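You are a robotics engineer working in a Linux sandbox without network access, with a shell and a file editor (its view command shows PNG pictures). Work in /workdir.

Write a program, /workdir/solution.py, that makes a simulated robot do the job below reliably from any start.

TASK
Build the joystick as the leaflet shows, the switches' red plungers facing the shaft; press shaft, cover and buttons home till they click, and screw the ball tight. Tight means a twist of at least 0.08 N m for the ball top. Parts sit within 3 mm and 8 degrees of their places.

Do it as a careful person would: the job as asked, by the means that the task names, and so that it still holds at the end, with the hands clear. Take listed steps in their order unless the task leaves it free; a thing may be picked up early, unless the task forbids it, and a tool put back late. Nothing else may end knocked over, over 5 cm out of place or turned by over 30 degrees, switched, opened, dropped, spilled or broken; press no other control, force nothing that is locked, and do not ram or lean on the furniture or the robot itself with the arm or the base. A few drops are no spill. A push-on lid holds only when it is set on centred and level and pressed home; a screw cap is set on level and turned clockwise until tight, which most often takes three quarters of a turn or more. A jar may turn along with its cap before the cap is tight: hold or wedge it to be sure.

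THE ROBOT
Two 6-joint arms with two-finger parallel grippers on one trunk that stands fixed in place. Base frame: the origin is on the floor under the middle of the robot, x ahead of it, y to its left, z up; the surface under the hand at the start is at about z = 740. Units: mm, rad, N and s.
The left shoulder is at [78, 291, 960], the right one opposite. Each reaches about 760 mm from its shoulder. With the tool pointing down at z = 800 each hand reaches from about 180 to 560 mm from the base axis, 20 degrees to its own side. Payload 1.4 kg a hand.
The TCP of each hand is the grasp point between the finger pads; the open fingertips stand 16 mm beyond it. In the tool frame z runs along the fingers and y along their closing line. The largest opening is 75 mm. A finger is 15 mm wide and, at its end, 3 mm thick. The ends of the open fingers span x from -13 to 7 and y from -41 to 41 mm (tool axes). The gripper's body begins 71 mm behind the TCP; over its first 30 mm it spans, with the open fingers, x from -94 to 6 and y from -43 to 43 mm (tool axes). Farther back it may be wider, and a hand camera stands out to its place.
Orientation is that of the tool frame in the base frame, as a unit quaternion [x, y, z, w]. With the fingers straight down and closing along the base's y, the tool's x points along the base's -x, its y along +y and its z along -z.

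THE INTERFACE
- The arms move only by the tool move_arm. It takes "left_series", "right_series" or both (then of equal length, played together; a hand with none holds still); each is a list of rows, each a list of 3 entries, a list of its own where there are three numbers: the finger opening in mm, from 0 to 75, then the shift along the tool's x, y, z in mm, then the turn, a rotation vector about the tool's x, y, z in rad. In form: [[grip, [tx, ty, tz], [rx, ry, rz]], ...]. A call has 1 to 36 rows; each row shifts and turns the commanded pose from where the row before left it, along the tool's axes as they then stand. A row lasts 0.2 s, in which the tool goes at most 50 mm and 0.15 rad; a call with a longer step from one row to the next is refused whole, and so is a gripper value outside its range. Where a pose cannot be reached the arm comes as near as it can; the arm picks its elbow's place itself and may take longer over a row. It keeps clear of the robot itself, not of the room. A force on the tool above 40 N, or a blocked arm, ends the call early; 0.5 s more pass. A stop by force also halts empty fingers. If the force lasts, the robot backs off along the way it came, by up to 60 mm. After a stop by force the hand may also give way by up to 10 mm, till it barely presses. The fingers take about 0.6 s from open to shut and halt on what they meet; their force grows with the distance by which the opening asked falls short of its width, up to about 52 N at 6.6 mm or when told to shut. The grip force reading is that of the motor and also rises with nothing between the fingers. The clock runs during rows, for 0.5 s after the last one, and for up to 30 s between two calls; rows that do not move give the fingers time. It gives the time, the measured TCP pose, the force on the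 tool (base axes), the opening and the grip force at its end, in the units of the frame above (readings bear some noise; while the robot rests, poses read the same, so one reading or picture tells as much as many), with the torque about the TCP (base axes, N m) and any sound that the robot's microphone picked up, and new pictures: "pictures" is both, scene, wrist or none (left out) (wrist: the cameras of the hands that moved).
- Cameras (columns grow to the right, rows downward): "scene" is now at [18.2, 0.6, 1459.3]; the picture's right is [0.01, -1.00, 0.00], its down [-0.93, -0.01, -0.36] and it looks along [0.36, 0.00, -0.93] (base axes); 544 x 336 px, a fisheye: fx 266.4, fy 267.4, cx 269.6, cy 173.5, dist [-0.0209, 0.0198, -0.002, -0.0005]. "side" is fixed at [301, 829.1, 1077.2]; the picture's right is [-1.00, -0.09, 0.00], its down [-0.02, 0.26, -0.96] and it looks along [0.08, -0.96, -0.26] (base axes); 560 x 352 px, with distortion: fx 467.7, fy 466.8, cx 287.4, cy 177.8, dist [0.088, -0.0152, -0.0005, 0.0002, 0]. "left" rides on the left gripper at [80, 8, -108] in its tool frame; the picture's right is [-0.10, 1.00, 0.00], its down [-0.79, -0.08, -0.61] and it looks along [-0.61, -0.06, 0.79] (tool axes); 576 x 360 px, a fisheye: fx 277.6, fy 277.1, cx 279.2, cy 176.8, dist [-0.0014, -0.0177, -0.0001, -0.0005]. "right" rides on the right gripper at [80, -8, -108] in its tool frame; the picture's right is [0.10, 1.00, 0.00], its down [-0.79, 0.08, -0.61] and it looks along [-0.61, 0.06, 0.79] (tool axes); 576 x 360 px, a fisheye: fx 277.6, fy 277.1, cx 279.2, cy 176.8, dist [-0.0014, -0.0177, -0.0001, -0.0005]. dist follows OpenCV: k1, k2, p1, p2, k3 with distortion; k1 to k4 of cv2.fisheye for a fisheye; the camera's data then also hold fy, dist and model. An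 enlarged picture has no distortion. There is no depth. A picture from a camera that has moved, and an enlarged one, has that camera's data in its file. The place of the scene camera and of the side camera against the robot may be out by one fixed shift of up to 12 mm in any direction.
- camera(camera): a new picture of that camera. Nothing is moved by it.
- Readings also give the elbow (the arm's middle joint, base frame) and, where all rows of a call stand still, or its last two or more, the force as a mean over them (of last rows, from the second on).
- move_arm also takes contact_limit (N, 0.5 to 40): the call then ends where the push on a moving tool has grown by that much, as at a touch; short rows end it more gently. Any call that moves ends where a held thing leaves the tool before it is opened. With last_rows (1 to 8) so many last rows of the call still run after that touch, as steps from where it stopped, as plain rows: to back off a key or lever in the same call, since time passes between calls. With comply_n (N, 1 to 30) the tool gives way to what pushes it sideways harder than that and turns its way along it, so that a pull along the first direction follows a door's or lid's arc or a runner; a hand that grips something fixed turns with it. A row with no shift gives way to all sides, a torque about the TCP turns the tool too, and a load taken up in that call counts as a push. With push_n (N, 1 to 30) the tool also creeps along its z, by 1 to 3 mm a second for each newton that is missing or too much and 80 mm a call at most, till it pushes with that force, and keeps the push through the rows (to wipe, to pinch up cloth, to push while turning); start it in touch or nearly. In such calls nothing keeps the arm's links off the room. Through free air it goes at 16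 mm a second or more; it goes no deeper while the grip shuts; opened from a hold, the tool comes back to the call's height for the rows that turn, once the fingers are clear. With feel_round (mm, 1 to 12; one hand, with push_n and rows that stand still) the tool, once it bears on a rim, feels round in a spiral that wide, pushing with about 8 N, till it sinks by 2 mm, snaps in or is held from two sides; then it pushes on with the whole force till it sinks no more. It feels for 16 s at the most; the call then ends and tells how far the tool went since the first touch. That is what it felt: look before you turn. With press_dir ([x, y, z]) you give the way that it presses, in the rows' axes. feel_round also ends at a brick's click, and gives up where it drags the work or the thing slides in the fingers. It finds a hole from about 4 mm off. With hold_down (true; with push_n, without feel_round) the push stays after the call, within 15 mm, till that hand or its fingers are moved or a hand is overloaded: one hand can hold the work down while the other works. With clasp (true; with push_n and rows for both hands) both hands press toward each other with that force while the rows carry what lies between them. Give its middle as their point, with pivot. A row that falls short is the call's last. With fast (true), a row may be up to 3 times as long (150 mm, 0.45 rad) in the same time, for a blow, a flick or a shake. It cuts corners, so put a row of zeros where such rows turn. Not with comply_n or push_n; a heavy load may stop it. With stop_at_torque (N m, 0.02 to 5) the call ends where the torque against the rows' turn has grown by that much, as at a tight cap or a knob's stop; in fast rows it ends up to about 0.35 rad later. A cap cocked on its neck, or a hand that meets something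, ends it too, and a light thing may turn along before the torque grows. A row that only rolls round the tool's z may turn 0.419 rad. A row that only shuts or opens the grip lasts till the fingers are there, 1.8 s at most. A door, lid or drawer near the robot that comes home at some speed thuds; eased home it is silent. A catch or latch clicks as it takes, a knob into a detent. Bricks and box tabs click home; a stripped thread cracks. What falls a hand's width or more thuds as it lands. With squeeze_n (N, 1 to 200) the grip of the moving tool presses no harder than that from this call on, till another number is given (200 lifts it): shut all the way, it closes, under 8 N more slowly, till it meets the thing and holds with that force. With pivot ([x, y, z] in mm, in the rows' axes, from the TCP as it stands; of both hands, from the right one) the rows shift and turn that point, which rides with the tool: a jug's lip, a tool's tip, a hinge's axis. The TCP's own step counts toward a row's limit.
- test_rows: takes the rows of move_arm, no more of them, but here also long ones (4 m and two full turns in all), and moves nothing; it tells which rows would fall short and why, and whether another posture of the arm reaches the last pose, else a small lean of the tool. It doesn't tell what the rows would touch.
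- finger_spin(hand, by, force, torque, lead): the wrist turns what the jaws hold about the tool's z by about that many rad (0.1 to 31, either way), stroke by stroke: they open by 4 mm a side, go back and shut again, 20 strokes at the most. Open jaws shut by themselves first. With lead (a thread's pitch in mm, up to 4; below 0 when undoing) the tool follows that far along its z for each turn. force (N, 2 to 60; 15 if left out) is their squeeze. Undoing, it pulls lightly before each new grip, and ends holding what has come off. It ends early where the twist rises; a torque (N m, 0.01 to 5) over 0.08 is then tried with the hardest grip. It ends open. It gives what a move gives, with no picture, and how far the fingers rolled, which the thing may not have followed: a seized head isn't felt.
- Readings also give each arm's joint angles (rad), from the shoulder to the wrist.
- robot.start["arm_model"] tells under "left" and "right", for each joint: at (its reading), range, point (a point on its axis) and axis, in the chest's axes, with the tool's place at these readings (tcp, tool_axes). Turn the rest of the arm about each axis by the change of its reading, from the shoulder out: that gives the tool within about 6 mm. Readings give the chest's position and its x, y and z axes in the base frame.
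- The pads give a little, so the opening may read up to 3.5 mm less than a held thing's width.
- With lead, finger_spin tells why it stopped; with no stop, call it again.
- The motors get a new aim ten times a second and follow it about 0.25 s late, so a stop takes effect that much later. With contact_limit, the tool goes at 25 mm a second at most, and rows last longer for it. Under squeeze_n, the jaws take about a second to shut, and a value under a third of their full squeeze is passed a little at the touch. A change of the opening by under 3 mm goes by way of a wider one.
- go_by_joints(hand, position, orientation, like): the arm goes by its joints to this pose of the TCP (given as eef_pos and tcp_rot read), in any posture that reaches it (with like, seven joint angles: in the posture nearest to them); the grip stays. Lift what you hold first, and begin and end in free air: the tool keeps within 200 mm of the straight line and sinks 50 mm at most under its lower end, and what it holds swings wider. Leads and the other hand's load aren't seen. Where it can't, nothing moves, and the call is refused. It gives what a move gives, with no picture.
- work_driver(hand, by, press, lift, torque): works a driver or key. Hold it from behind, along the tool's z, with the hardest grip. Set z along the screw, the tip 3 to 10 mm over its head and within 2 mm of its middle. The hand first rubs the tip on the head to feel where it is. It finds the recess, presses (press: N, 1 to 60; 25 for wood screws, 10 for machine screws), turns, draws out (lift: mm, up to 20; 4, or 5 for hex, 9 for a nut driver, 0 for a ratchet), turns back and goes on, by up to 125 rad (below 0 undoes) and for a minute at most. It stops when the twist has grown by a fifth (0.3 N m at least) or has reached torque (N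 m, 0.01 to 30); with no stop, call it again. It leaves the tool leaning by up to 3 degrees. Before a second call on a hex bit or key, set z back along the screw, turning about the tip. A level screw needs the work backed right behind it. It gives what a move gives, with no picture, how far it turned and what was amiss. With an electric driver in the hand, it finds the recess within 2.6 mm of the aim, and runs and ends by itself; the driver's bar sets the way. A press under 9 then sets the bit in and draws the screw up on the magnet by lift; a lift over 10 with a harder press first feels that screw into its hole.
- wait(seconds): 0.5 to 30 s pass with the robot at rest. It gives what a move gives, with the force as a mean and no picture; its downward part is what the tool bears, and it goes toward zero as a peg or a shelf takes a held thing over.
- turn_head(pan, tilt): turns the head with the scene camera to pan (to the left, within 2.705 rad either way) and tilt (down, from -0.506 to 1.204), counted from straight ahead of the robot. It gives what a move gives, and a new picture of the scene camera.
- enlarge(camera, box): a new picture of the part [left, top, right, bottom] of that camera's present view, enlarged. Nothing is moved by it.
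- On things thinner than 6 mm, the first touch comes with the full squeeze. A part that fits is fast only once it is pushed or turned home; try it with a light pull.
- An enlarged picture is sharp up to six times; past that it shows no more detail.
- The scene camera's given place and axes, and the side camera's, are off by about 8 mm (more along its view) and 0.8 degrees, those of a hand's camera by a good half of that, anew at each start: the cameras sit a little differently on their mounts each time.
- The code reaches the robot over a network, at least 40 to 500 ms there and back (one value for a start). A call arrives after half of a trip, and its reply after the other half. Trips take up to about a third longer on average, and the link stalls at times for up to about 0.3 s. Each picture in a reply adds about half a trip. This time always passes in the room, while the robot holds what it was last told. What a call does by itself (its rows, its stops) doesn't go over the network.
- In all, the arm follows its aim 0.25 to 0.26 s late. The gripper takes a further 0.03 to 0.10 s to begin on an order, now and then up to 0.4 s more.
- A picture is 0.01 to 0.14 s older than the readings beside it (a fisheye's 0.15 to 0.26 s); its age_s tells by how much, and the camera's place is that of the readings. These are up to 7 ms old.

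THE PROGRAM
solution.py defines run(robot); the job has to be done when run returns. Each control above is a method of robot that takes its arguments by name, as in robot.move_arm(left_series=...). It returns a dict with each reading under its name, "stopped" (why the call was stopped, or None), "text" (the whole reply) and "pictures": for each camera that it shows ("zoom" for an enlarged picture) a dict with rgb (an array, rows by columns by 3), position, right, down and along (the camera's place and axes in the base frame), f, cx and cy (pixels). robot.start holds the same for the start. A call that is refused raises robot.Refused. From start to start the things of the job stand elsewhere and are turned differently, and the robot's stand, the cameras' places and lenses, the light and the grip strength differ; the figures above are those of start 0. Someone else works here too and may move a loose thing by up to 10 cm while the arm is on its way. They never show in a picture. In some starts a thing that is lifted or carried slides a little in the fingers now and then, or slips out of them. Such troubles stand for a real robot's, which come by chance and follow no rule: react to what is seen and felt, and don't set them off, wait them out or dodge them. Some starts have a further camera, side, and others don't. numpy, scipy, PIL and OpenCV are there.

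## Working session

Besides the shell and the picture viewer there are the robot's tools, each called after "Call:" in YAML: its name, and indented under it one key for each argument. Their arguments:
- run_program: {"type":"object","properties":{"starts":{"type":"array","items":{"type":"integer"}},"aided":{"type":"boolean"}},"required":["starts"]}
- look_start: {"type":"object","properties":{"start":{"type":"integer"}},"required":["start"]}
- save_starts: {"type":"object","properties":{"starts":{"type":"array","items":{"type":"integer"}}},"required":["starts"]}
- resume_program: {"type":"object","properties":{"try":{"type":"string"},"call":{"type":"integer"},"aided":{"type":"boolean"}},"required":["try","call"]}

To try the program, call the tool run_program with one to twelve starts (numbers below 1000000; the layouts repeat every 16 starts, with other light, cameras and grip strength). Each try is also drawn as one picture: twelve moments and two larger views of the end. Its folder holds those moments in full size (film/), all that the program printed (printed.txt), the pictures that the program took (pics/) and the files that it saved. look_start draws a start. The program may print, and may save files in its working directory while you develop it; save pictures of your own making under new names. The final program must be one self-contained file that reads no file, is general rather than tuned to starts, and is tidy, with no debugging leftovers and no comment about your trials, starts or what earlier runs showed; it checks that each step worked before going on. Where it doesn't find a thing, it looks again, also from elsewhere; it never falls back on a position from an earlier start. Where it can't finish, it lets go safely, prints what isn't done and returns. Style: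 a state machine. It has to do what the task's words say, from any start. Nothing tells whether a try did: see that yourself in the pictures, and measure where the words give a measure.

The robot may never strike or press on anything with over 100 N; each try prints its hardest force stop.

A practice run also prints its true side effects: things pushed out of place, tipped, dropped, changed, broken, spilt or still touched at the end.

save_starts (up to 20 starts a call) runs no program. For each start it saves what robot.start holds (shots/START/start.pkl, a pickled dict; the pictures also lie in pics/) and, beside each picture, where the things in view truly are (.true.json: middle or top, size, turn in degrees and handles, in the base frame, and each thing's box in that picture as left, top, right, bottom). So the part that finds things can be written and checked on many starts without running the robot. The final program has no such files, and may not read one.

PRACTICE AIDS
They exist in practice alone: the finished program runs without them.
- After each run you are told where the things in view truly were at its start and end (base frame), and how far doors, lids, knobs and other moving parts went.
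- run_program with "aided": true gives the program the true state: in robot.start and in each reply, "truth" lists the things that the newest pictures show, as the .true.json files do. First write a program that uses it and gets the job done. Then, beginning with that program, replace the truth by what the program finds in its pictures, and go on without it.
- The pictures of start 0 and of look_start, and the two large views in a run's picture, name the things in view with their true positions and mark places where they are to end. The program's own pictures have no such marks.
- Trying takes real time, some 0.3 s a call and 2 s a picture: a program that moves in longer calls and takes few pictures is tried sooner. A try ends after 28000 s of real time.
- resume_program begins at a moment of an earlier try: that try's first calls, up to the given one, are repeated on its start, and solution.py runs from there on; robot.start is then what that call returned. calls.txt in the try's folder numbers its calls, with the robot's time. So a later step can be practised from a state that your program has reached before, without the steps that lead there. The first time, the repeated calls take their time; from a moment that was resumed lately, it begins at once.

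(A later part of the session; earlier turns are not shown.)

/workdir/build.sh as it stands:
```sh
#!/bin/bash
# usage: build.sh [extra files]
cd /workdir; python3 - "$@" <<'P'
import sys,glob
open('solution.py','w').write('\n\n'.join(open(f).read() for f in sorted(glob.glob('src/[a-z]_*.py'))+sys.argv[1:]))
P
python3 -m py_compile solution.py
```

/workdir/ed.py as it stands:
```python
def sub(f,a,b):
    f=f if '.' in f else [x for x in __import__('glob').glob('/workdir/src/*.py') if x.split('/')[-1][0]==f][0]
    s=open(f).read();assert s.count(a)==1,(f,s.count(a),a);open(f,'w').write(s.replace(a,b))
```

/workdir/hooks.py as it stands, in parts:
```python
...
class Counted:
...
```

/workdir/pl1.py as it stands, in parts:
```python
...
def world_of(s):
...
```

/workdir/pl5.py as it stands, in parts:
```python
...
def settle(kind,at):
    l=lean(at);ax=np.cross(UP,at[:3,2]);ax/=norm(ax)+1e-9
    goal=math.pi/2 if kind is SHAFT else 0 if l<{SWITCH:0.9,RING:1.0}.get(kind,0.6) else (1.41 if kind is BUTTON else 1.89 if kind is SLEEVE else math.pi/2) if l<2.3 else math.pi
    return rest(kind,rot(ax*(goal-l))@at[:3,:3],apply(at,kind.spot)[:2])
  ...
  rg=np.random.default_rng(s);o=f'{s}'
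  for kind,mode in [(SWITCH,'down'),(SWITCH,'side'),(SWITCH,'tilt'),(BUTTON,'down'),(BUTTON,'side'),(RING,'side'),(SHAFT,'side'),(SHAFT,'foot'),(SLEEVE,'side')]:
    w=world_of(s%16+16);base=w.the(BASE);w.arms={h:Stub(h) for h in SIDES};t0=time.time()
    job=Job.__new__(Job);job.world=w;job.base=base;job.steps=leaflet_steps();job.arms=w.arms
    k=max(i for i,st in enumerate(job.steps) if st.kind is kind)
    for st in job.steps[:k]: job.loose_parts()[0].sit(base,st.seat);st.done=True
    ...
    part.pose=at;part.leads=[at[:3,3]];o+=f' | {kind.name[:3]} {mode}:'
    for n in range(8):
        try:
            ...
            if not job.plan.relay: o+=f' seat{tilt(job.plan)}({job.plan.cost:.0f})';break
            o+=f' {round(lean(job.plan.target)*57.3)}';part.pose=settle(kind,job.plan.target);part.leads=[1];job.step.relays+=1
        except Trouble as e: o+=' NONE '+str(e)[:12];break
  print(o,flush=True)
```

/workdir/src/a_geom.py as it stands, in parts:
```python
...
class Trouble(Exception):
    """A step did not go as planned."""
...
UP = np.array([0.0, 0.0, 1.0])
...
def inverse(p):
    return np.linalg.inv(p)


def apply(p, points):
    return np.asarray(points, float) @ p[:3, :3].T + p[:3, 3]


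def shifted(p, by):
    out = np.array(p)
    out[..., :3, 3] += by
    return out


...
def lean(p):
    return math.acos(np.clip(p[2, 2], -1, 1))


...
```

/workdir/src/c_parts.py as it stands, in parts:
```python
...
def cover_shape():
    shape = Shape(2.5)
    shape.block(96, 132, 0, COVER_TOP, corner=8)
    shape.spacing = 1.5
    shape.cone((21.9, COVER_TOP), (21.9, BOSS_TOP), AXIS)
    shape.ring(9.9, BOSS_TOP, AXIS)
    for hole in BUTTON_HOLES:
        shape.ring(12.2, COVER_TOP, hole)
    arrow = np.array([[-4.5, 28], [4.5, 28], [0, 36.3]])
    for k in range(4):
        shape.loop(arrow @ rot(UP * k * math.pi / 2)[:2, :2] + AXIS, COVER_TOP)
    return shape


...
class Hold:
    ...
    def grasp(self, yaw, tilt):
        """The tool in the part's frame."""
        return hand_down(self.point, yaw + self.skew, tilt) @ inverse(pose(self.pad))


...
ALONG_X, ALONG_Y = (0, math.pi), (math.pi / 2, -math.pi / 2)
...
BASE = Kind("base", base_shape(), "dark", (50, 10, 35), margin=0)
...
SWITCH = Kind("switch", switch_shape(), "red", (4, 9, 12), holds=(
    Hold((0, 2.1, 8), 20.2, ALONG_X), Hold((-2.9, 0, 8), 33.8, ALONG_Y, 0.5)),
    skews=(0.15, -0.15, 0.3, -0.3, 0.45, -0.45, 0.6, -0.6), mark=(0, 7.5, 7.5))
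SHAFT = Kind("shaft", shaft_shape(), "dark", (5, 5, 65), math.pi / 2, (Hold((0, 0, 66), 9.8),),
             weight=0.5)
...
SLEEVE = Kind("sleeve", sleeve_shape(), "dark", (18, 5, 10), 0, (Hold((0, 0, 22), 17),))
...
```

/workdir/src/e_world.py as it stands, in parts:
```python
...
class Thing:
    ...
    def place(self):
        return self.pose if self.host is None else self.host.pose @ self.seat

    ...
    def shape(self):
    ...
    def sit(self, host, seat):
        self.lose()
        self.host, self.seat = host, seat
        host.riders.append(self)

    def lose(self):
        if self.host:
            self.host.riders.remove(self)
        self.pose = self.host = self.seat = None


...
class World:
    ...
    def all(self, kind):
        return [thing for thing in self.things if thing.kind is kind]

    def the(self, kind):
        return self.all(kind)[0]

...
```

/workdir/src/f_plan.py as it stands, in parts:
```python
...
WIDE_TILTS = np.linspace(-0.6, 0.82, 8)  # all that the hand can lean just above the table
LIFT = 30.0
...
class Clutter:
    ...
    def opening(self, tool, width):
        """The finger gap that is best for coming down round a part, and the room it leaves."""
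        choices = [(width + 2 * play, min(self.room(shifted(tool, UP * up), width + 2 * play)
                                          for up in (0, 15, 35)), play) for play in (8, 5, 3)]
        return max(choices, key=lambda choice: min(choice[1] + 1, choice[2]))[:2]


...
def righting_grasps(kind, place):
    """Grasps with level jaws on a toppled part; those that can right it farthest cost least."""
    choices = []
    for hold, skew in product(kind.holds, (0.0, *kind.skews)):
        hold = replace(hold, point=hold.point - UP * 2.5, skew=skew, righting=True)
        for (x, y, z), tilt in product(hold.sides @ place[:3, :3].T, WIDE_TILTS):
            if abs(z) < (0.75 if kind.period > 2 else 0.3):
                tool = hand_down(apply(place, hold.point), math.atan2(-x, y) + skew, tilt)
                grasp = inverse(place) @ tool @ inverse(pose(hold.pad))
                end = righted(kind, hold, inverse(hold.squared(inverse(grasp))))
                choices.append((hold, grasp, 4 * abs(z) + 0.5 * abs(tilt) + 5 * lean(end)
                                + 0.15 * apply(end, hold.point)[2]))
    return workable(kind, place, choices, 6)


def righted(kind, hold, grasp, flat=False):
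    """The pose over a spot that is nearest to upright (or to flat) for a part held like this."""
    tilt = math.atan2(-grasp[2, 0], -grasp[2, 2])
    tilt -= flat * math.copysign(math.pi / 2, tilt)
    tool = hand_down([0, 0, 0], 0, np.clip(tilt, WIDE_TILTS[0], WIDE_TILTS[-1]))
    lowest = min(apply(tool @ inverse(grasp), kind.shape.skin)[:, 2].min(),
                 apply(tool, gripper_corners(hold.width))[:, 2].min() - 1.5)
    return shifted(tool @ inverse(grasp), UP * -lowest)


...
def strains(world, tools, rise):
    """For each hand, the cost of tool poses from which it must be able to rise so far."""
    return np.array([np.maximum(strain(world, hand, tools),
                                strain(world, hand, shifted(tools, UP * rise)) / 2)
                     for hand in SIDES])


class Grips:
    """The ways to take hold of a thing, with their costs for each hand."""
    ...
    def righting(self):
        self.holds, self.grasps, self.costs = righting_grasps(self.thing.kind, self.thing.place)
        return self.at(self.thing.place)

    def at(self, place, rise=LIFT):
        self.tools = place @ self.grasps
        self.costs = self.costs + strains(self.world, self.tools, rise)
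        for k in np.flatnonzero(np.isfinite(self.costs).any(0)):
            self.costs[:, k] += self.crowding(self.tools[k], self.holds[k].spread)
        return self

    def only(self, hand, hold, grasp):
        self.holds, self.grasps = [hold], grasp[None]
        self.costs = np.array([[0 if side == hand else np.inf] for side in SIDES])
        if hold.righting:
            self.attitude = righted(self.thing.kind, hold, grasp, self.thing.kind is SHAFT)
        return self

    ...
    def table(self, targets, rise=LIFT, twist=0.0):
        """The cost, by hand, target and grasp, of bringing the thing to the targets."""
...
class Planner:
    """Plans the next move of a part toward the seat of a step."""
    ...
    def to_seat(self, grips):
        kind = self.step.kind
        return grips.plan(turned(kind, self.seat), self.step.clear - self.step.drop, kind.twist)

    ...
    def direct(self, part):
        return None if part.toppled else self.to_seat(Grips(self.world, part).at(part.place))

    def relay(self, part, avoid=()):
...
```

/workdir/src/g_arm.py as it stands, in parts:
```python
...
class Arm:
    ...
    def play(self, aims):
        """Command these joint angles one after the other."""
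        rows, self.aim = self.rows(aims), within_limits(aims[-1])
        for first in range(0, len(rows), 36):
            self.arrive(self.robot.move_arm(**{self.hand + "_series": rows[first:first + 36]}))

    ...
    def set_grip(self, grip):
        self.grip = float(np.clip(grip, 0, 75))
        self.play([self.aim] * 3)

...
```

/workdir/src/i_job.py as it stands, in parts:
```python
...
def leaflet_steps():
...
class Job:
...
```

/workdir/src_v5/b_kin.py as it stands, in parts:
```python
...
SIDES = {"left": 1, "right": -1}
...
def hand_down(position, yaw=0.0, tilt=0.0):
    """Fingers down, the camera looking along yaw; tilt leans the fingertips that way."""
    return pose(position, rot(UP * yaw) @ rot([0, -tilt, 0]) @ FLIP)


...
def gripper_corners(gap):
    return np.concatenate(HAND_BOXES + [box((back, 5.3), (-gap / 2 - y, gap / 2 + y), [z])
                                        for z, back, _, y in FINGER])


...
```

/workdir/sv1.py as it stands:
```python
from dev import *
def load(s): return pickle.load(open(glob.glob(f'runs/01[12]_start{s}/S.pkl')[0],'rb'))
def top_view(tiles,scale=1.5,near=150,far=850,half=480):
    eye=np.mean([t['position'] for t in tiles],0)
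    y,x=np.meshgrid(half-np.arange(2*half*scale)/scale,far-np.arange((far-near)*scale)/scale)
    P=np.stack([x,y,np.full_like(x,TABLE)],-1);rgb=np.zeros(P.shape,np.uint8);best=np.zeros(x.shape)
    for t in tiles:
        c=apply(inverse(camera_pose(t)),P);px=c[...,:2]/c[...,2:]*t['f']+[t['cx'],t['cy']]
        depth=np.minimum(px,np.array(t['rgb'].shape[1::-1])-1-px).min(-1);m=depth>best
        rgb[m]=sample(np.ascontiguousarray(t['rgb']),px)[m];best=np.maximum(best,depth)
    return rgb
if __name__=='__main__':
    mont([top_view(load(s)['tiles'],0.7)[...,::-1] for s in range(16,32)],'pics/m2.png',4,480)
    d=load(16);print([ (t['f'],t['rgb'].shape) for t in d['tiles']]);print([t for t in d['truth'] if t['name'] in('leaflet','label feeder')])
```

```bash
cd /workdir; kill -- -$(cat /tmp/bash_jobs.1000/78cab42afd57/pid); cat > p3.py <<'E'
from ed import sub
sub('f','''    cost = 0.04 * np.clip(40 - room, 0, None) + np''','''    wanted = 110 if grips.holds[0].righting else 40
    cost = 0.04 * np.clip(wanted - room, 0, None) + np''')
sub('f','''        plan = grips.plan(spots @ grips.attitude, extras=costs)
        return plan and''','''        if grips.holds[0].righting:
            leans = np.array([hand_down(UP * 25, 0, tilt) for tilt in WIDE_TILTS[[0, -1]]])
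            costs += strains(self.world, spots[:, None] @ leans, LIFT).max(2).min(0)
        plan = grips.plan(spots @ grips.attitude, extras=costs)
        return plan and''')
E
python3 p3.py; cat > pl6.py <<'E'
from pl1 import *
class Stub:
    def __init__(s,h): s.hand=h
    def confinement(s,tool): return 0.0
for s in range(16):
    w=world_of(s+16);base=w.the(BASE);w.arms={h:Stub(h) for h in SIDES}
    steps=leaflet_steps()
    for p,st in zip(w.all(SWITCH),steps): p.sit(base,st.seat)
    sh=w.the(SHAFT);sh.lose();o=f'{s:2d}'
    hold=SHAFT.holds[0]
    for g in (-1.2,-1.1,-1.0,-0.9,-0.75,0.97,1.1,1.2,1.3):
        n=0
        for yaw in (0,0.4,0.8,1.2):
            n+=any(Planner(w,steps[4]).to_seat(Grips(w,sh).only(h,hold,hold.grasp(yaw,g))) is not None for h in SIDES)
        o+=f' {g}:{n}'
    print(o,flush=True)
E
export OMP_NUM_THREADS=1 OPENBLAS_NUM_THREADS=1; time python3 pl6.py
```

```text
 0 -1.2:0 -1.1:1 -1.0:2 -0.9:3 -0.75:3 0.97:4 1.1:4 1.2:4 1.3:3
 1 -1.2:2 -1.1:2 -1.0:4 -0.9:4 -0.75:4 0.97:4 1.1:4 1.2:4 1.3:2
 2 -1.2:2 -1.1:4 -1.0:4 -0.9:4 -0.75:4 0.97:4 1.1:4 1.2:4 1.3:4
 3 -1.2:1 -1.1:3 -1.0:3 -0.9:4 -0.75:4 0.97:4 1.1:4 1.2:4 1.3:4
 4 -1.2:1 -1.1:3 -1.0:4 -0.9:4 -0.75:4 0.97:4 1.1:4 1.2:4 1.3:4
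 5 -1.2:0 -1.1:0 -1.0:2 -0.9:3 -0.75:4 0.97:4 1.1:4 1.2:3 1.3:2
 6 -1.2:1 -1.1:2 -1.0:3 -0.9:3 -0.75:3 0.97:4 1.1:4 1.2:4 1.3:4
 7 -1.2:3 -1.1:3 -1.0:3 -0.9:4 -0.75:4 0.97:4 1.1:4 1.2:4 1.3:4
 8 -1.2:2 -1.1:2 -1.0:3 -0.9:3 -0.75:4 0.97:4 1.1:4 1.2:4 1.3:4
 9 -1.2:1 -1.1:3 -1.0:3 -0.9:3 -0.75:3 0.97:4 1.1:4 1.2:3 1.3:2
10 -1.2:1 -1.1:3 -1.0:3 -0.9:3 -0.75:3 0.97:4 1.1:4 1.2:4 1.3:4
11 -1.2:0 -1.1:0 -1.0:0 -0.9:2 -0.75:2 0.97:4 1.1:4 1.2:4 1.3:4
12 -1.2:0 -1.1:0 -1.0:0 -0.9:1 -0.75:1 0.97:4 1.1:4 1.2:4 1.3:4
13 -1.2:0 -1.1:0 -1.0:4 -0.9:4 -0.75:4 0.97:4 1.1:4 1.2:4 1.3:3
14 -1.2:2 -1.1:2 -1.0:3 -0.9:3 -0.75:3 0.97:4 1.1:4 1.2:4 1.3:3
15 -1.2:1 -1.1:1 -1.0:2 -0.9:3 -0.75:4 0.97:4 1.1:4 1.2:4 1.3:3bash: kill: (-6679) - No such process

real	0m11.905s
user	0m11.812s
sys	0m0.084s
```

```bash
cd /workdir; python3 - <<'E'
from ed import sub
sub('pl5.py',"(SLEEVE,'side')]:\n","(SLEEVE,'side')]:\n    rg=np.random.default_rng([s,len(mode),len(kind.name),ord(kind.name[1])])\n    if os.environ.get('K') and kind.name[:2] not in os.environ['K']: continue\n")
sub('pl5.py',"o+=f' {round(lean(job.plan.target)*57.3)}'","o+=f' {round(lean(job.plan.target)*57.3)}'+(f'/{math.atan2(-pl.grasp[2,0],-pl.grasp[2,2]):.2f}' if kind is SHAFT else '')")
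sub('pl5.py',"range(8):","range(4):")
E
export OMP_NUM_THREADS=1 OPENBLAS_NUM_THREADS=1 K=sh,sl; time (python3 pl5.py 0 1 2 3 4 5 & python3 pl5.py 6 7 8 9 10 12; wait)
```

```text
6 | sha side: 90/2.39 90/2.39 90/2.39 90/2.39 | sha foot: 90/2.33 90/2.39 90/2.39 90/2.39 | sle side: 27 seat
0 | sha side: seat-0.75(1) | sha foot: 90/-1.91 90/-1.97 90/-1.97 90/-1.97 | sle side: 73 62 27 seat
7 | sha side: 90/2.39 90/2.19 90/2.19 90/2.19 | sha foot: 90/2.33 90/2.19 90/2.19 90/2.19 | sle side: 39 27 seat
8 | sha side: 90/2.39 90/2.39 90/2.39 90/2.39 | sha foot: 90/-1.51 90/-2.17 90/-2.17 90/-2.17 | sle side: NONE no hand can 
1 | sha side: 90/2.39 90/2.39 90/2.39 90/2.39 | sha foot: 90/2.33 90/2.19 90/2.19 90/2.19 | sle side: 73 62 62 62
2 | sha side: 90/-1.77 90/2.19 90/2.19 90/2.39 | sha foot: 90/-2.11 90/2.39 90/2.39 90/2.39 | sle side: 73 27 seat
9 | sha side: 90/2.19 90/2.19 90/2.19 90/2.19 | sha foot: 98/2.54 90/2.39 90/2.39 90/2.39 | sle side: 62 39 62 39
3 | sha side: NONE no hand can  | sha foot: NONE no hand can  | sle side: 27 seat
10 | sha side: 90/2.19 90/2.39 90/2.39 90/2.39 | sha foot: 90/-2.11 90/-2.17 90/-2.17 90/-2.17 | sle side: 27 seat
12 | sha side: 90/2.39 90/-2.17 90/-2.17 90/-2.17 | sha foot: 90/2.33 90/-2.17 90/-2.17 90/-2.17 | sle side: 73 27 seat
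4 | sha side: clear 90/2.19 90/2.19 90/2.19 | sha foot: clear 90/-2.11 90/-2.17 90/-2.17 | sle side: 27 seat
5 | sha side: 90/2.19 90/2.19 90/2.19 90/2.19 | sha foot: 90/-2.11 90/-1.97 90/-1.97 90/-1.97 | sle side: 27 seat
real	3m10.228s
user	5m15.189s
sys	0m23.771s
```

```bash
cd /workdir; python3 - <<'E'
from ed import sub
sub('f',"+ 0.15 * apply(end, hold.point)[2]))","+ 0.15 * min(apply(end, hold.point)[2], 20)))")
sub('pl5.py',"except Trouble as e: o+=' NONE '+str(e)[:12];break","""except Trouble as e:
            o+=' NONE '+str(e)[:12]
            if part.known:
                g=Grips(w,part);g.holds,g.grasps,g.costs=righting_grasps(kind,part.place);T=part.place@g.grasps
                o+=f' at {part.place[:3,3].round()} n={len(T)} reach={np.isfinite(strains(w,T,LIFT)).any(0).sum()} room={max(g.clutter.opening(t,h.spread)[1] for t,h in zip(T,g.holds)):.1f}'
            break""")
sub('pl5.py',"{1}" if 0 else "0.6) else","1.1 if kind is SLEEVE else 0.6) else")
E
export OMP_NUM_THREADS=1 OPENBLAS_NUM_THREADS=1 K=sh,ri,bu; time (python3 pl5.py 0 1 2 3 4 5 11 & python3 pl5.py 6 7 8 9 10 12 13; wait)
```

```text
0 | but down: 99 0 seat | but side: 0 seat | rin side: 20 seat | sha side: seat-0.75(1) | sha foot: NONE there is no 
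6 | but down: 99 0 seat | but side: 0 seat | rin side: 32 seat | sha side: 90/-0.75 90/-0.75 90/-0.75 90/-0.75 | sha foot: 90/-1.10 90/-0.75 90/-0.75 90/-0.75
7 | but down: 99 0 seat | but side: 34 seat | rin side: 55 seat | sha side: NONE there is no  | sha foot: 90/2.33 seat0.97(0)
1 | but down: 99 0 seat | but side: 0 seat | rin side: 44 seat | sha side: 90/1.58 90/1.38 90/1.38 90/1.38 | sha foot: 90/1.93 90/1.99 90/1.99 90/1.99
8 | but down: 99 0 seat | but side: 34 seat | rin side: 20 seat | sha side: 90/-0.95 seat-0.75(1) | sha foot: 90/-1.30 seat-0.75(1)
2 | but down: 99 0 seat | but side: 0 seat | rin side: 78 32 seat | sha side: 90/-1.16 90/-0.95 90/-0.75 90/-0.75 | sha foot: 90/1.52 seat1.38(1)
3 | but down: 99 0 seat | but side: 23 seat | rin side: 9 seat | sha side: NONE no hand can  at [551. -49. 745.] n=48 reach=9 room=-1.0 | sha foot: NONE no hand can  at [550. -46. 773.] n=44 reach=9 room=-0.7
9 | but down: 99 0 seat | but side: 46 0 seat | rin side: 9 seat | sha side: 90/2.19 90/1.38 seat-0.75(1) | sha foot: 98/2.54 seat-0.75(1)
10 | but down: 99 0 seat | but side: NONE no hand can  at [545.  -2. 752.] n=32 reach=4 room=22.2 | rin side: 9 seat | sha side: seat1.38(0) | sha foot: 90/1.73 seat1.38(0)
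12 | but down: 99 0 seat | but side: 0 seat | rin side: 9 seat | sha side: seat-0.75(1) | sha foot: 90/-1.10 seat0.97(0)
4 | but down: 99 11 seat | but side: 23 seat | rin side: clear 67 9 seat | sha side: clear 90/-0.75 seat-0.75(1) | sha foot: clear 90/-1.10 seat-0.95(2)
13 | but down: 99 0 seat | but side: 34 seat | rin side: 9 seat | sha side: seat-0.75(1) | sha foot: 90/-1.10 seat-0.75(1)
5 | but down: 99 0 seat | but side: 46 34 seat | rin side: 9 seat | sha side: 90/-1.56 seat0.97(0) | sha foot: 90/-2.11 seat-0.95(2)
11 | but down: 99 0 seat | but side: 0 seat | rin side: 20 seat | sha side: 90/2.19 seat1.17(1) | sha foot: 99/2.54 90/-0.75 90/-0.75 90/-0.75
real	4m43.743s
user	7m51.670s
sys	0m40.221s
```

```bash
cd /workdir; python3 - <<'E'
from ed import sub
sub('f',"""                choices.append((hold, grasp, 4 * abs(z) + 0.5 * abs(tilt) + 5 * lean(end)
                                + 0.15 * min(apply(end, hold.point)[2], 20)))""","""                unsteady = 0.15 * apply(end, hold.point)[2] * (kind is SWITCH)
                choices.append((hold, grasp, 4 * abs(z) + abs(tilt) / 2 + 5 * lean(end) + unsteady))""")
sub('f',"""    lowest = min(apply(tool @ inverse(grasp), kind.shape.skin)[:, 2].min(),
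                 apply(tool, gripper_corners(hold.width))[:, 2].min() - 1.5)
    return shifted(tool @ inverse(grasp), UP * -lowest)
""","""    points = apply(tool @ inverse(grasp), kind.shape.skin)
    lowest = min(points[:, 2].min(), apply(tool, gripper_corners(hold.width))[:, 2].min() - 1.5)
    return shifted(tool @ inverse(grasp), -np.r_[points[:, :2].mean(0), lowest])
""")
sub('f',"""            leans = np.array([hand_down(UP * 25, 0, tilt) for tilt in WIDE_TILTS[[0, -1]]])
""","""            leans = np.array([hand_down(UP * 25, yaw, tilt)
                              for yaw, tilt in product(ALONG_X, WIDE_TILTS[[0, -1]])])
""")
sub('f',"""        return None if part.toppled else self.to_seat(Grips(self.world, part).at(part.place))
""","""        if not part.toppled:
            return self.to_seat(Grips(self.world, part).at(part.place))
        return self.to_seat(Grips(self.world, part).righting()) if part.kind is SHAFT else None
""")
E
export OMP_NUM_THREADS=1 OPENBLAS_NUM_THREADS=1 K=sh,sw; time (python3 pl5.py 0 1 2 4 5 11 & python3 pl5.py 6 7 8 9 12 ; wait)
cat > go1.py <<'E'
def run(robot):
    global R
    R=Counted(robot);job=Job(R);sabotage(job)
    job.run(job.prepare)
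    print(' '*3000)
E
cat >> hooks.py <<'E'
def sabotage(job,chance={'switch':0.6},skip=()):
    rg=np.random.default_rng(int(abs(job.arms['left'].q[0])*1e5));play=Arm.play;plan={}
    def play2(self,aims):
        step=job.step
        if self.load and step and self.gap>5 and not self.load.host and self.grip==0 and not job.plan.relay:
            if step.name not in plan: plan[step.name]=int(rg.integers(1,7)) if rg.random()<chance.get(step.kind.name,1) and step.name not in skip else -1
            plan[step.name]-=1
            if plan[step.name]==0:
                k=max(1,int(len(aims)*rg.uniform(0.3,0.9)));play(self,aims[:k])
                self.set_grip(self.gap+8);self.set_grip(0);self.aim=self.q
                raise Trouble('TEST DROP')
        return play(self,aims)
    Arm.play=play2
E
./build.sh hooks.py go1.py
```

```text
0 | swi down: NONE there is no  | swi side: NONE there is no  | swi tilt: 0 seat | sha side: seat | sha foot: 90/-1.10 seat
6 | swi down: 99 9 seat | swi side: 32 seat | swi tilt: 0 seat | sha side: NONE there is no  | sha foot: 90/-1.10 seat
7 | swi down: 110 20 seat | swi side: 67 20 seat | swi tilt: 1 seat | sha side: 90/1.78 seat | sha foot: 90/2.13 seat
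1 | swi down: 99 20 seat | swi side: 9 r seat | swi tilt: 4 seat | sha side: 90/1.58 seat | sha foot: 90/1.93 seat
8 | swi down: 99 20 seat | swi side: 9 seat | swi tilt: 0 seat | sha side: 90/-0.95 seat | sha foot: 90/-1.30 seat
2 | swi down: NONE there is no  | swi side: NONE there is no  | swi tilt: seat-0.58(2) | sha side: seat | sha foot: NONE there is no 
9 | swi down: NONE there is no  | swi side: NONE there is no  | swi tilt: 0 seat | sha side: 90/2.19 seat | sha foot: 98/2.54 seat
12 | swi down: 99 9 seat | swi side: 78 9 r seat | swi tilt: 0 seat | sha side: seat | sha foot: 90/-1.10 seat
4 | swi down: 99 9 seat | swi side: 20 seat | swi tilt: 4 seat | sha side: clear NONE there is no  | sha foot: clear 90/-1.10 seat
5 | swi down: 122 9 seat | swi side: 55 9 seat | swi tilt: 0 seat | sha side: 90/-1.56 seat | sha foot: 90/2.13 seat
11 | swi down: 110 20 seat | swi side: 55 20 seat | swi tilt: 0 seat | sha side: 90/2.19 seat | sha foot: 99/2.54 seat
real	2m24.800s
user	3m52.089s
sys	0m2.887s
```

```bash
cd /workdir; python3 - <<'E'
from ed import sub
sub('f',"""        costs = costs + onward.table(spots).min((0, 2))
""","""        later = onward.table(spots).min((0, 2))
""")
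sub('f',"""            costs += strains(self.world, spots[:, None] @ leans, LIFT).max(2).min(0)
        plan = grips.plan(spots @ grips.attitude, extras=costs)
""","""            again = strains(self.world, spots[:, None] @ leans, LIFT)
            later = later.clip(0, 5) + again.clip(0, 3).sum(2).min(0)
        plan = grips.plan(spots @ grips.attitude, extras=costs + later)
""")
E
export OMP_NUM_THREADS=1 OPENBLAS_NUM_THREADS=1 K=sh,sw; time (python3 pl5.py 0 2 4 & python3 pl5.py 6 9 ; wait); ./build.sh hooks.py go1.py
```

```text
0 | swi down: 110 32 seat | swi side: 20 seat | swi tilt: 0 seat | sha side: seat | sha foot: 90/-1.10 seat
6 | swi down: 99 9 seat | swi side: 32 seat | swi tilt: 0 seat | sha side: 90/-0.75 seat | sha foot: 90/-1.10 seat
2 | swi down: 110 9 seat | swi side: 20 seat | swi tilt: 0 seat | sha side: seat | sha foot: 90/1.52 seat
9 | swi down: 99 44 seat | swi side: 9 seat | swi tilt: 0 seat | sha side: 90/2.19 seat | sha foot: 98/2.54 seat
4 | swi down: 99 9 seat | swi side: 20 seat | swi tilt: 4 seat | sha side: clear 90/-0.75 seat | sha foot: clear 90/-1.10 seat
real	1m26.515s
user	2m13.584s
sys	0m1.399s
```

Call:
run_program:
  starts: [129,131,133,134]
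  aided: true

```text
start 129: the program ran to its end; ended at 2806 s after 1349 calls; force stops 0; side effects: none; picture: runs/042_start129/film.png
truly, at the start (base frame, mm): joystick base middle [365.0, 106.0, 756.0], turned 95.0 degrees; micro switch middle [481.0, 120.0, 745.0], turned -99.0 degrees; micro switch middle [277.0, -183.0, 745.0], turned 161.0 degrees; micro switch middle [224.0, 42.0, 745.0], turned 11.0 degrees; micro switch middle [421.0, -18.0, 745.0], turned -95.0 degrees; actuator ring middle [358.0, -162.0, 746.0], turned -29.0 degrees; dust sleeve middle [475.0, -62.0, 756.0], turned -105.0 degrees; steel shaft middle [367.0, -1.0, 791.0], turned -94.0 degrees; joystick cover middle [499.0, 247.0, 764.0], turned -6.0 degrees; fire button middle [234.0, 172.0, 754.0], turned 147.0 degrees; fire button middle [247.0, 238.0, 754.0], turned -52.0 degrees; ball top middle [292.0, 5.0, 757.0], turned 34.0 degrees; parts holder middle [365.0, -28.0, 748.0], turned -94.0 degrees; address label middle [463.0, 435.0, 815.0], turned -90.0 degrees; label feeder middle [507.0, 435.0, 777.0], turned -90.0 degrees; brown mailer right inner wall middle [324.0, 556.0, 741.0], turned to 0.0 degrees (shut 90.0, open 0.0)
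truly, at the end (base frame, mm): joystick base middle [373.0, 145.0, 756.0], turned 116.0 degrees; micro switch middle [380.0, 145.0, 769.0], turned -64.0 degrees; micro switch middle [336.0, 130.0, 769.0], turned 116.0 degrees; micro switch middle [365.0, 116.0, 769.0], turned -154.0 degrees; micro switch middle [351.0, 159.0, 769.0], turned 26.0 degrees; actuator ring middle [358.0, 138.0, 770.0], turned 116.0 degrees; dust sleeve middle [358.0, 138.0, 817.0], turned -64.0 degrees; steel shaft middle [358.0, 138.0, 797.0], turned 26.0 degrees; joystick cover middle [373.0, 145.0, 777.0], turned 116.0 degrees; fire button middle [422.0, 144.0, 783.0], turned 84.0 degrees; fire button middle [403.0, 184.0, 783.0], turned 86.0 degrees; ball top middle [358.0, 138.0, 851.0], turned 104.0 degrees; brown mailer right inner wall middle [324.0, 556.0, 741.0], turned to 0.0 degrees (shut 90.0, open 0.0); address label middle [463.0, 435.0, 815.0], turned -90.0 degrees; brown mailer right wall top middle [324.0, 585.0, 741.0], turned to 0.0 degrees (shut 90.0, open 0.0); brown mailer right front ear middle [247.0, 623.0, 741.0], turned to -0.0 degrees (shut 90.0, open 0.0)
truly, parts that move: brown mailer right inner wall turns from 90 (shut) to 0 (open) degrees: 0 at the start, 0 to 0 on the way, 0 at the end; brown mailer right wall top turns from 90 (shut) to 0 (open) degrees: 0 at the start, 0 to 0 on the way, 0 at the end; brown mailer right front ear turns from 90 (shut) to 0 (open) degrees: -0 at the start, -0 to -0 on the way, -0 at the end; brown mailer right outer wall turns from 90 (shut) to 0 (open) degrees: -0 at the start, -0 to -0 on the way, -0 at the end

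start 131: the program ran to its end; ended at 1730 s after 984 calls; force stops 0; side effects: none; picture: runs/042_start131/film.png
truly, at the start (base frame, mm): joystick base middle [459.0, 32.0, 756.0], turned -81.0 degrees; micro switch middle [375.0, -60.0, 745.0], turned 85.0 degrees; micro switch middle [618.0, -111.0, 745.0], turned -78.0 degrees; micro switch middle [454.0, -98.0, 745.0], turned -8.0 degrees; micro switch middle [650.0, 65.0, 745.0], turned 89.0 degrees; actuator ring middle [341.0, 228.0, 746.0], turned 111.0 degrees; dust sleeve middle [357.0, -165.0, 756.0], turned -116.0 degrees; steel shaft middle [524.0, -140.0, 791.0], turned -57.0 degrees; joystick cover middle [454.0, 223.0, 764.0], turned 12.0 degrees; fire button middle [311.0, -103.0, 754.0], turned 35.0 degrees; fire button middle [306.0, 86.0, 754.0], turned 74.0 degrees; ball top middle [601.0, -3.0, 757.0], turned -149.0 degrees; brown mailer right front ear middle [347.0, 573.0, 741.0], turned to -0.0 degrees (shut 90.0, open 0.0); brown mailer right inner wall middle [424.0, 506.0, 741.0], turned to 0.0 degrees (shut 90.0, open 0.0); brown mailer right wall top middle [424.0, 535.0, 741.0], turned to 0.0 degrees (shut 90.0, open 0.0); brown mailer right outer wall middle [424.0, 565.0, 741.0], turned to -0.0 degrees (shut 90.0, open 0.0)
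truly, at the end (base frame, mm): joystick base middle [459.0, 32.0, 756.0], turned -81.0 degrees; micro switch middle [452.0, 33.0, 769.0], turned 99.0 degrees; micro switch middle [474.0, 57.0, 769.0], turned 9.0 degrees; micro switch middle [476.0, 12.0, 769.0], turned -171.0 degrees; micro switch middle [497.0, 35.0, 769.0], turned -81.0 degrees; actuator ring middle [475.0, 34.0, 770.0], turned -165.0 degrees; dust sleeve middle [357.0, -165.0, 756.0], turned -116.0 degrees; steel shaft middle [475.0, 34.0, 797.0], turned -82.0 degrees; joystick cover middle [459.0, 32.0, 777.0], turned -81.0 degrees; fire button middle [178.0, -14.0, 60.0], turned 143.0 degrees; fire button middle [419.0, 3.0, 783.0], turned -7.0 degrees; ball top middle [601.0, -3.0, 757.0], turned -149.0 degrees; brown mailer right front ear middle [347.0, 573.0, 741.0], turned to -0.0 degrees (shut 90.0, open 0.0); brown mailer right inner wall middle [424.0, 506.0, 741.0], turned to 0.0 degrees (shut 90.0, open 0.0); brown mailer right wall top middle [424.0, 535.0, 741.0], turned to 0.0 degrees (shut 90.0, open 0.0); brown mailer right outer wall middle [424.0, 565.0, 741.0], turned to -0.0 degrees (shut 90.0, open 0.0)
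truly, parts that move: brown mailer right front ear turns from 90 (shut) to 0 (open) degrees: -0 at the start, -0 to -0 on the way, -0 at the end; brown mailer right inner wall turns from 90 (shut) to 0 (open) degrees: 0 at the start, 0 to 0 on the way, 0 at the end; brown mailer right wall top turns from 90 (shut) to 0 (open) degrees: 0 at the start, 0 to 0 on the way, 0 at the end; brown mailer right outer wall turns from 90 (shut) to 0 (open) degrees: -0 at the start, -0 to -0 on the way, -0 at the end

start 133: the program ran to its end; ended at 1288 s after 491 calls; force stops 0; side effects: none; picture: runs/042_start133/film.png
truly, at the start (base frame, mm): joystick base middle [354.0, -82.0, 756.0], turned -90.0 degrees; micro switch middle [242.0, -109.0, 745.0], turned -54.0 degrees; micro switch middle [488.0, -127.0, 745.0], turned -92.0 degrees; micro switch middle [479.0, -50.0, 745.0], turned 124.0 degrees; micro switch middle [245.0, -307.0, 745.0], turned -126.0 degrees; actuator ring middle [238.0, -224.0, 746.0], turned 55.0 degrees; dust sleeve middle [321.0, -314.0, 756.0], turned 18.0 degrees; steel shaft middle [432.0, -186.0, 791.0], turned -87.0 degrees; joystick cover middle [434.0, 70.0, 764.0], turned -123.0 degrees; fire button middle [301.0, 63.0, 754.0], turned -62.0 degrees; fire button middle [245.0, 46.0, 754.0], turned -40.0 degrees; ball top middle [366.0, -212.0, 757.0], turned -29.0 degrees; parts holder middle [434.0, -213.0, 748.0], turned -87.0 degrees; address label middle [463.0, 285.0, 815.0], turned -90.0 degrees; label feeder middle [507.0, 285.0, 777.0], turned -90.0 degrees; brown mailer right inner wall middle [324.0, 406.0, 741.0], turned to 0.0 degrees (shut 90.0, open 0.0)
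truly, at the end (base frame, mm): joystick base middle [360.0, -83.0, 756.0], turned -88.0 degrees; micro switch middle [353.0, -80.0, 769.0], turned 94.0 degrees; micro switch middle [371.0, -302.0, 749.0], turned 165.0 degrees; micro switch middle [373.0, -78.0, 773.0], turned 108.0 degrees; micro switch middle [374.0, -105.0, 769.0], turned -178.0 degrees; actuator ring middle [238.0, -224.0, 746.0], turned 55.0 degrees; dust sleeve middle [321.0, -314.0, 756.0], turned 18.0 degrees; steel shaft middle [432.0, -186.0, 791.0], turned -87.0 degrees; joystick cover middle [434.0, 70.0, 764.0], turned -123.0 degrees; fire button middle [301.0, 63.0, 754.0], turned -62.0 degrees; fire button middle [245.0, 46.0, 754.0], turned -40.0 degrees; ball top middle [366.0, -212.0, 757.0], turned -29.0 degrees; brown mailer right front ear middle [247.0, 473.0, 741.0], turned to -0.0 degrees (shut 90.0, open 0.0); brown mailer right wall top middle [324.0, 435.0, 741.0], turned to 0.0 degrees (shut 90.0, open 0.0); brown mailer right inner wall middle [324.0, 406.0, 741.0], turned to 0.0 degrees (shut 90.0, open 0.0); brown mailer right outer wall middle [324.0, 465.0, 741.0], turned to -0.0 degrees (shut 90.0, open 0.0)
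truly, parts that move: brown mailer right inner wall turns from 90 (shut) to 0 (open) degrees: 0 at the start, 0 to 0 on the way, 0 at the end; brown mailer right front ear turns from 90 (shut) to 0 (open) degrees: -0 at the start, -0 to -0 on the way, -0 at the end; brown mailer right wall top turns from 90 (shut) to 0 (open) degrees: 0 at the start, 0 to 0 on the way, 0 at the end; brown mailer right outer wall turns from 90 (shut) to 0 (open) degrees: -0 at the start, -0 to -0 on the way, -0 at the end

start 134: the program ran to its end; ended at 1918 s after 952 calls; force stops 0; side effects: none; picture: runs/042_start134/film.png
truly, at the start (base frame, mm): joystick base middle [431.0, -20.0, 756.0], turned -90.0 degrees; micro switch middle [289.0, -136.0, 745.0], turned 0.0 degrees; micro switch middle [447.0, -104.0, 745.0], turned -115.0 degrees; micro switch middle [278.0, -26.0, 745.0], turned 73.0 degrees; micro switch middle [323.0, -247.0, 745.0], turned 172.0 degrees; actuator ring middle [354.0, -188.0, 746.0], turned -7.0 degrees; dust sleeve middle [567.0, -278.0, 756.0], turned 57.0 degrees; steel shaft middle [554.0, -156.0, 791.0], turned -77.0 degrees; joystick cover middle [517.0, 131.0, 764.0], turned -1.0 degrees; fire button middle [370.0, 105.0, 754.0], turned 106.0 degrees; fire button middle [274.0, 149.0, 754.0], turned 106.0 degrees; ball top middle [565.0, -31.0, 757.0], turned -20.0 degrees; parts holder middle [560.0, -183.0, 748.0], turned -77.0 degrees; address label middle [513.0, 335.0, 815.0], turned -90.0 degrees; label feeder middle [557.0, 335.0, 777.0], turned -90.0 degrees; brown mailer right inner wall middle [374.0, 456.0, 741.0], turned to 0.0 degrees (shut 90.0, open 0.0)
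truly, at the end (base frame, mm): joystick base middle [429.0, -21.0, 756.0], turned -90.0 degrees; micro switch middle [422.0, -18.0, 769.0], turned 91.0 degrees; micro switch middle [468.0, -24.0, 769.0], turned -90.0 degrees; micro switch middle [448.0, 2.0, 769.0], turned 0.0 degrees; micro switch middle [442.0, -44.0, 769.0], turned 180.0 degrees; actuator ring middle [445.0, -21.0, 770.0], turned -13.0 degrees; dust sleeve middle [567.0, -278.0, 756.0], turned 57.0 degrees; steel shaft middle [445.0, -21.0, 797.0], turned 91.0 degrees; joystick cover middle [429.0, -21.0, 777.0], turned -90.0 degrees; fire button middle [385.0, -43.0, 783.0], turned 1.0 degrees; fire button middle [249.0, 12.0, 754.0], turned -87.0 degrees; ball top middle [565.0, -31.0, 757.0], turned -20.0 degrees; brown mailer right front ear middle [297.0, 523.0, 741.0], turned to -0.0 degrees (shut 90.0, open 0.0); brown mailer right inner wall middle [374.0, 456.0, 741.0], turned to 0.0 degrees (shut 90.0, open 0.0); brown mailer right wall top middle [374.0, 485.0, 741.0], turned to 0.0 degrees (shut 90.0, open 0.0); brown mailer right outer wall middle [374.0, 515.0, 741.0], turned to -0.0 degrees (shut 90.0, open 0.0)
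truly, parts that move: brown mailer right inner wall turns from 90 (shut) to 0 (open) degrees: 0 at the start, 0 to 0 on the way, 0 at the end; brown mailer right front ear turns from 90 (shut) to 0 (open) degrees: -0 at the start, -0 to -0 on the way, -0 at the end; brown mailer right wall top turns from 90 (shut) to 0 (open) degrees: 0 at the start, 0 to 0 on the way, 0 at the end; brown mailer right outer wall turns from 90 (shut) to 0 (open) degrees: -0 at the start, -0 to -0 on the way, -0 at the end
```

```bash
cd /workdir
for s in 133; do grep -n "Trouble\| hunt \| fallen \| tip \| plan \|Not done\|built\|grip " runs/042_start$s/printed.txt | cut -c1-170; done
```

```text
13: 34 plan switch 1 switch right (0, 2.1, 8) -0.0 1.85 [250.4 -98.8 740. ] False 0.0 1.0
18: 45 grip 19.6 20.2
42: 65 plan switch 2 switch right (0, 2.1, 8) -0.0 1.72 [ 257.8 -300.3  740. ] False 0.0 1.0
47: 76 grip 19.2 20.2
71: 93 plan switch 3 switch right (0, 2.1, 8) -0.0 2.44 [ 499.3 -118.1  739.9] False 0.0 1.0
76:101 grip 19.4 20.2
78:Trouble in carry: TEST DROP
88:125 hunt switch 0.84 229 [423.2 -73.8 760.7] 179 [434.3 -72.8 759.1]
90:129 fallen switch [423.  -75.  761.3] 179 [ -1.6  20.5  -2.  179.9   4.8  -1.1]
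93:133 plan switch 3 switch right [-2.9  0.   5.5] -0.83 15.87 [423.  -75.  761.3] True 0.3 1.0
100:148 grip 30.7 33.8
103:158 tip 96 [-2.9  1.8 -0.8  0.7  0.7 -0.1]
109:Trouble in seek: the switch is not found
121:223 plan switch 3 switch right (0, 2.1, 8) -0.0 2.62 [486.7 -46.1 739.9] False 0.0 1.0
128:233 grip 19.4 20.2
152:Trouble in choose: no switch is found
164:Trouble in choose: no switch is found
174:310 hunt switch 0.63 191 [394.6 -82.4 777.9] 113 [387.4 -81.  779.1]
175:311 hunt switch 0.6 225 [ 382.3 -102.7  774.8] 56 [377.4 -98.4 781.6]
176:312 hunt switch 0.6 253 [400.6 -80.  784.6] 115 [400.  -79.  781.6]
177:313 hunt switch 0.62 229 [371.4 -87.2 793.1] 95 [367.1 -91.2 781.6]
180:321 hunt switch 0.54 209 [373.7 -88.8 789.5] 100 [359.2 -77.9 780.9]
181:322 hunt switch 0.61 291 [386.  -82.4 785.2] 93 [393.4 -78.8 780.9]
184:330 hunt switch 0.52 273 [ 384.  -101.5  780. ] 50 [378.3 -95.5 780.9]
185:331 hunt switch 0.63 228 [376.1 -66.3 796.8] 70 [389.  -77.8 780.9]
186:332 hunt switch 0.51 241 [353.  -77.3 777.7] 168 [359.5 -78.2 780.9]
187:333 hunt switch 0.7 181 [398.1 -75.6 777.2] 66 [401.5 -76.3 780.9]
190:346 hunt switch 0.8 240 [413.7 -89.6 764.5] 3 [409.3 -88.9 779.8]
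192:355 fallen switch [404.  -77.4 765. ] 1 [ 24.8  24.2   1.5  -1.5   0.6 -89.6]
195:355 plan switch 4 switch right (-2.9, 0, 8) -0.0 3.39 [404.  -77.4 765. ] False 0.0 1.0
200:363 grip 32.8 33.8
215:Trouble in insert: TEST DROP
229:Trouble in check: the switch 4 is not seen in its place
242:Trouble in check: the switch 4 is not seen in its place
254:Trouble in choose: no switch is found
264:470 hunt switch 0.84 243 [380.1 -56.  772.1] 53 [385.5 -66.4 771.6]
266:474 fallen switch [380.1 -55.7 771.7] 53 [  2.    0.1   8.5 -11.3  53.4  20. ]
269:474 plan switch 4 switch right [-2.9  0.   5.5] -0.43 7.29 [380.1 -55.7 771.7] True -0.45 1.0
276:484 grip 20.3 33.8
277:Trouble in fetch: the fingers did not get the switch
280:Not done: switch 4, shaft, ring, cover, button 1, button 2, sleeve, ball
```

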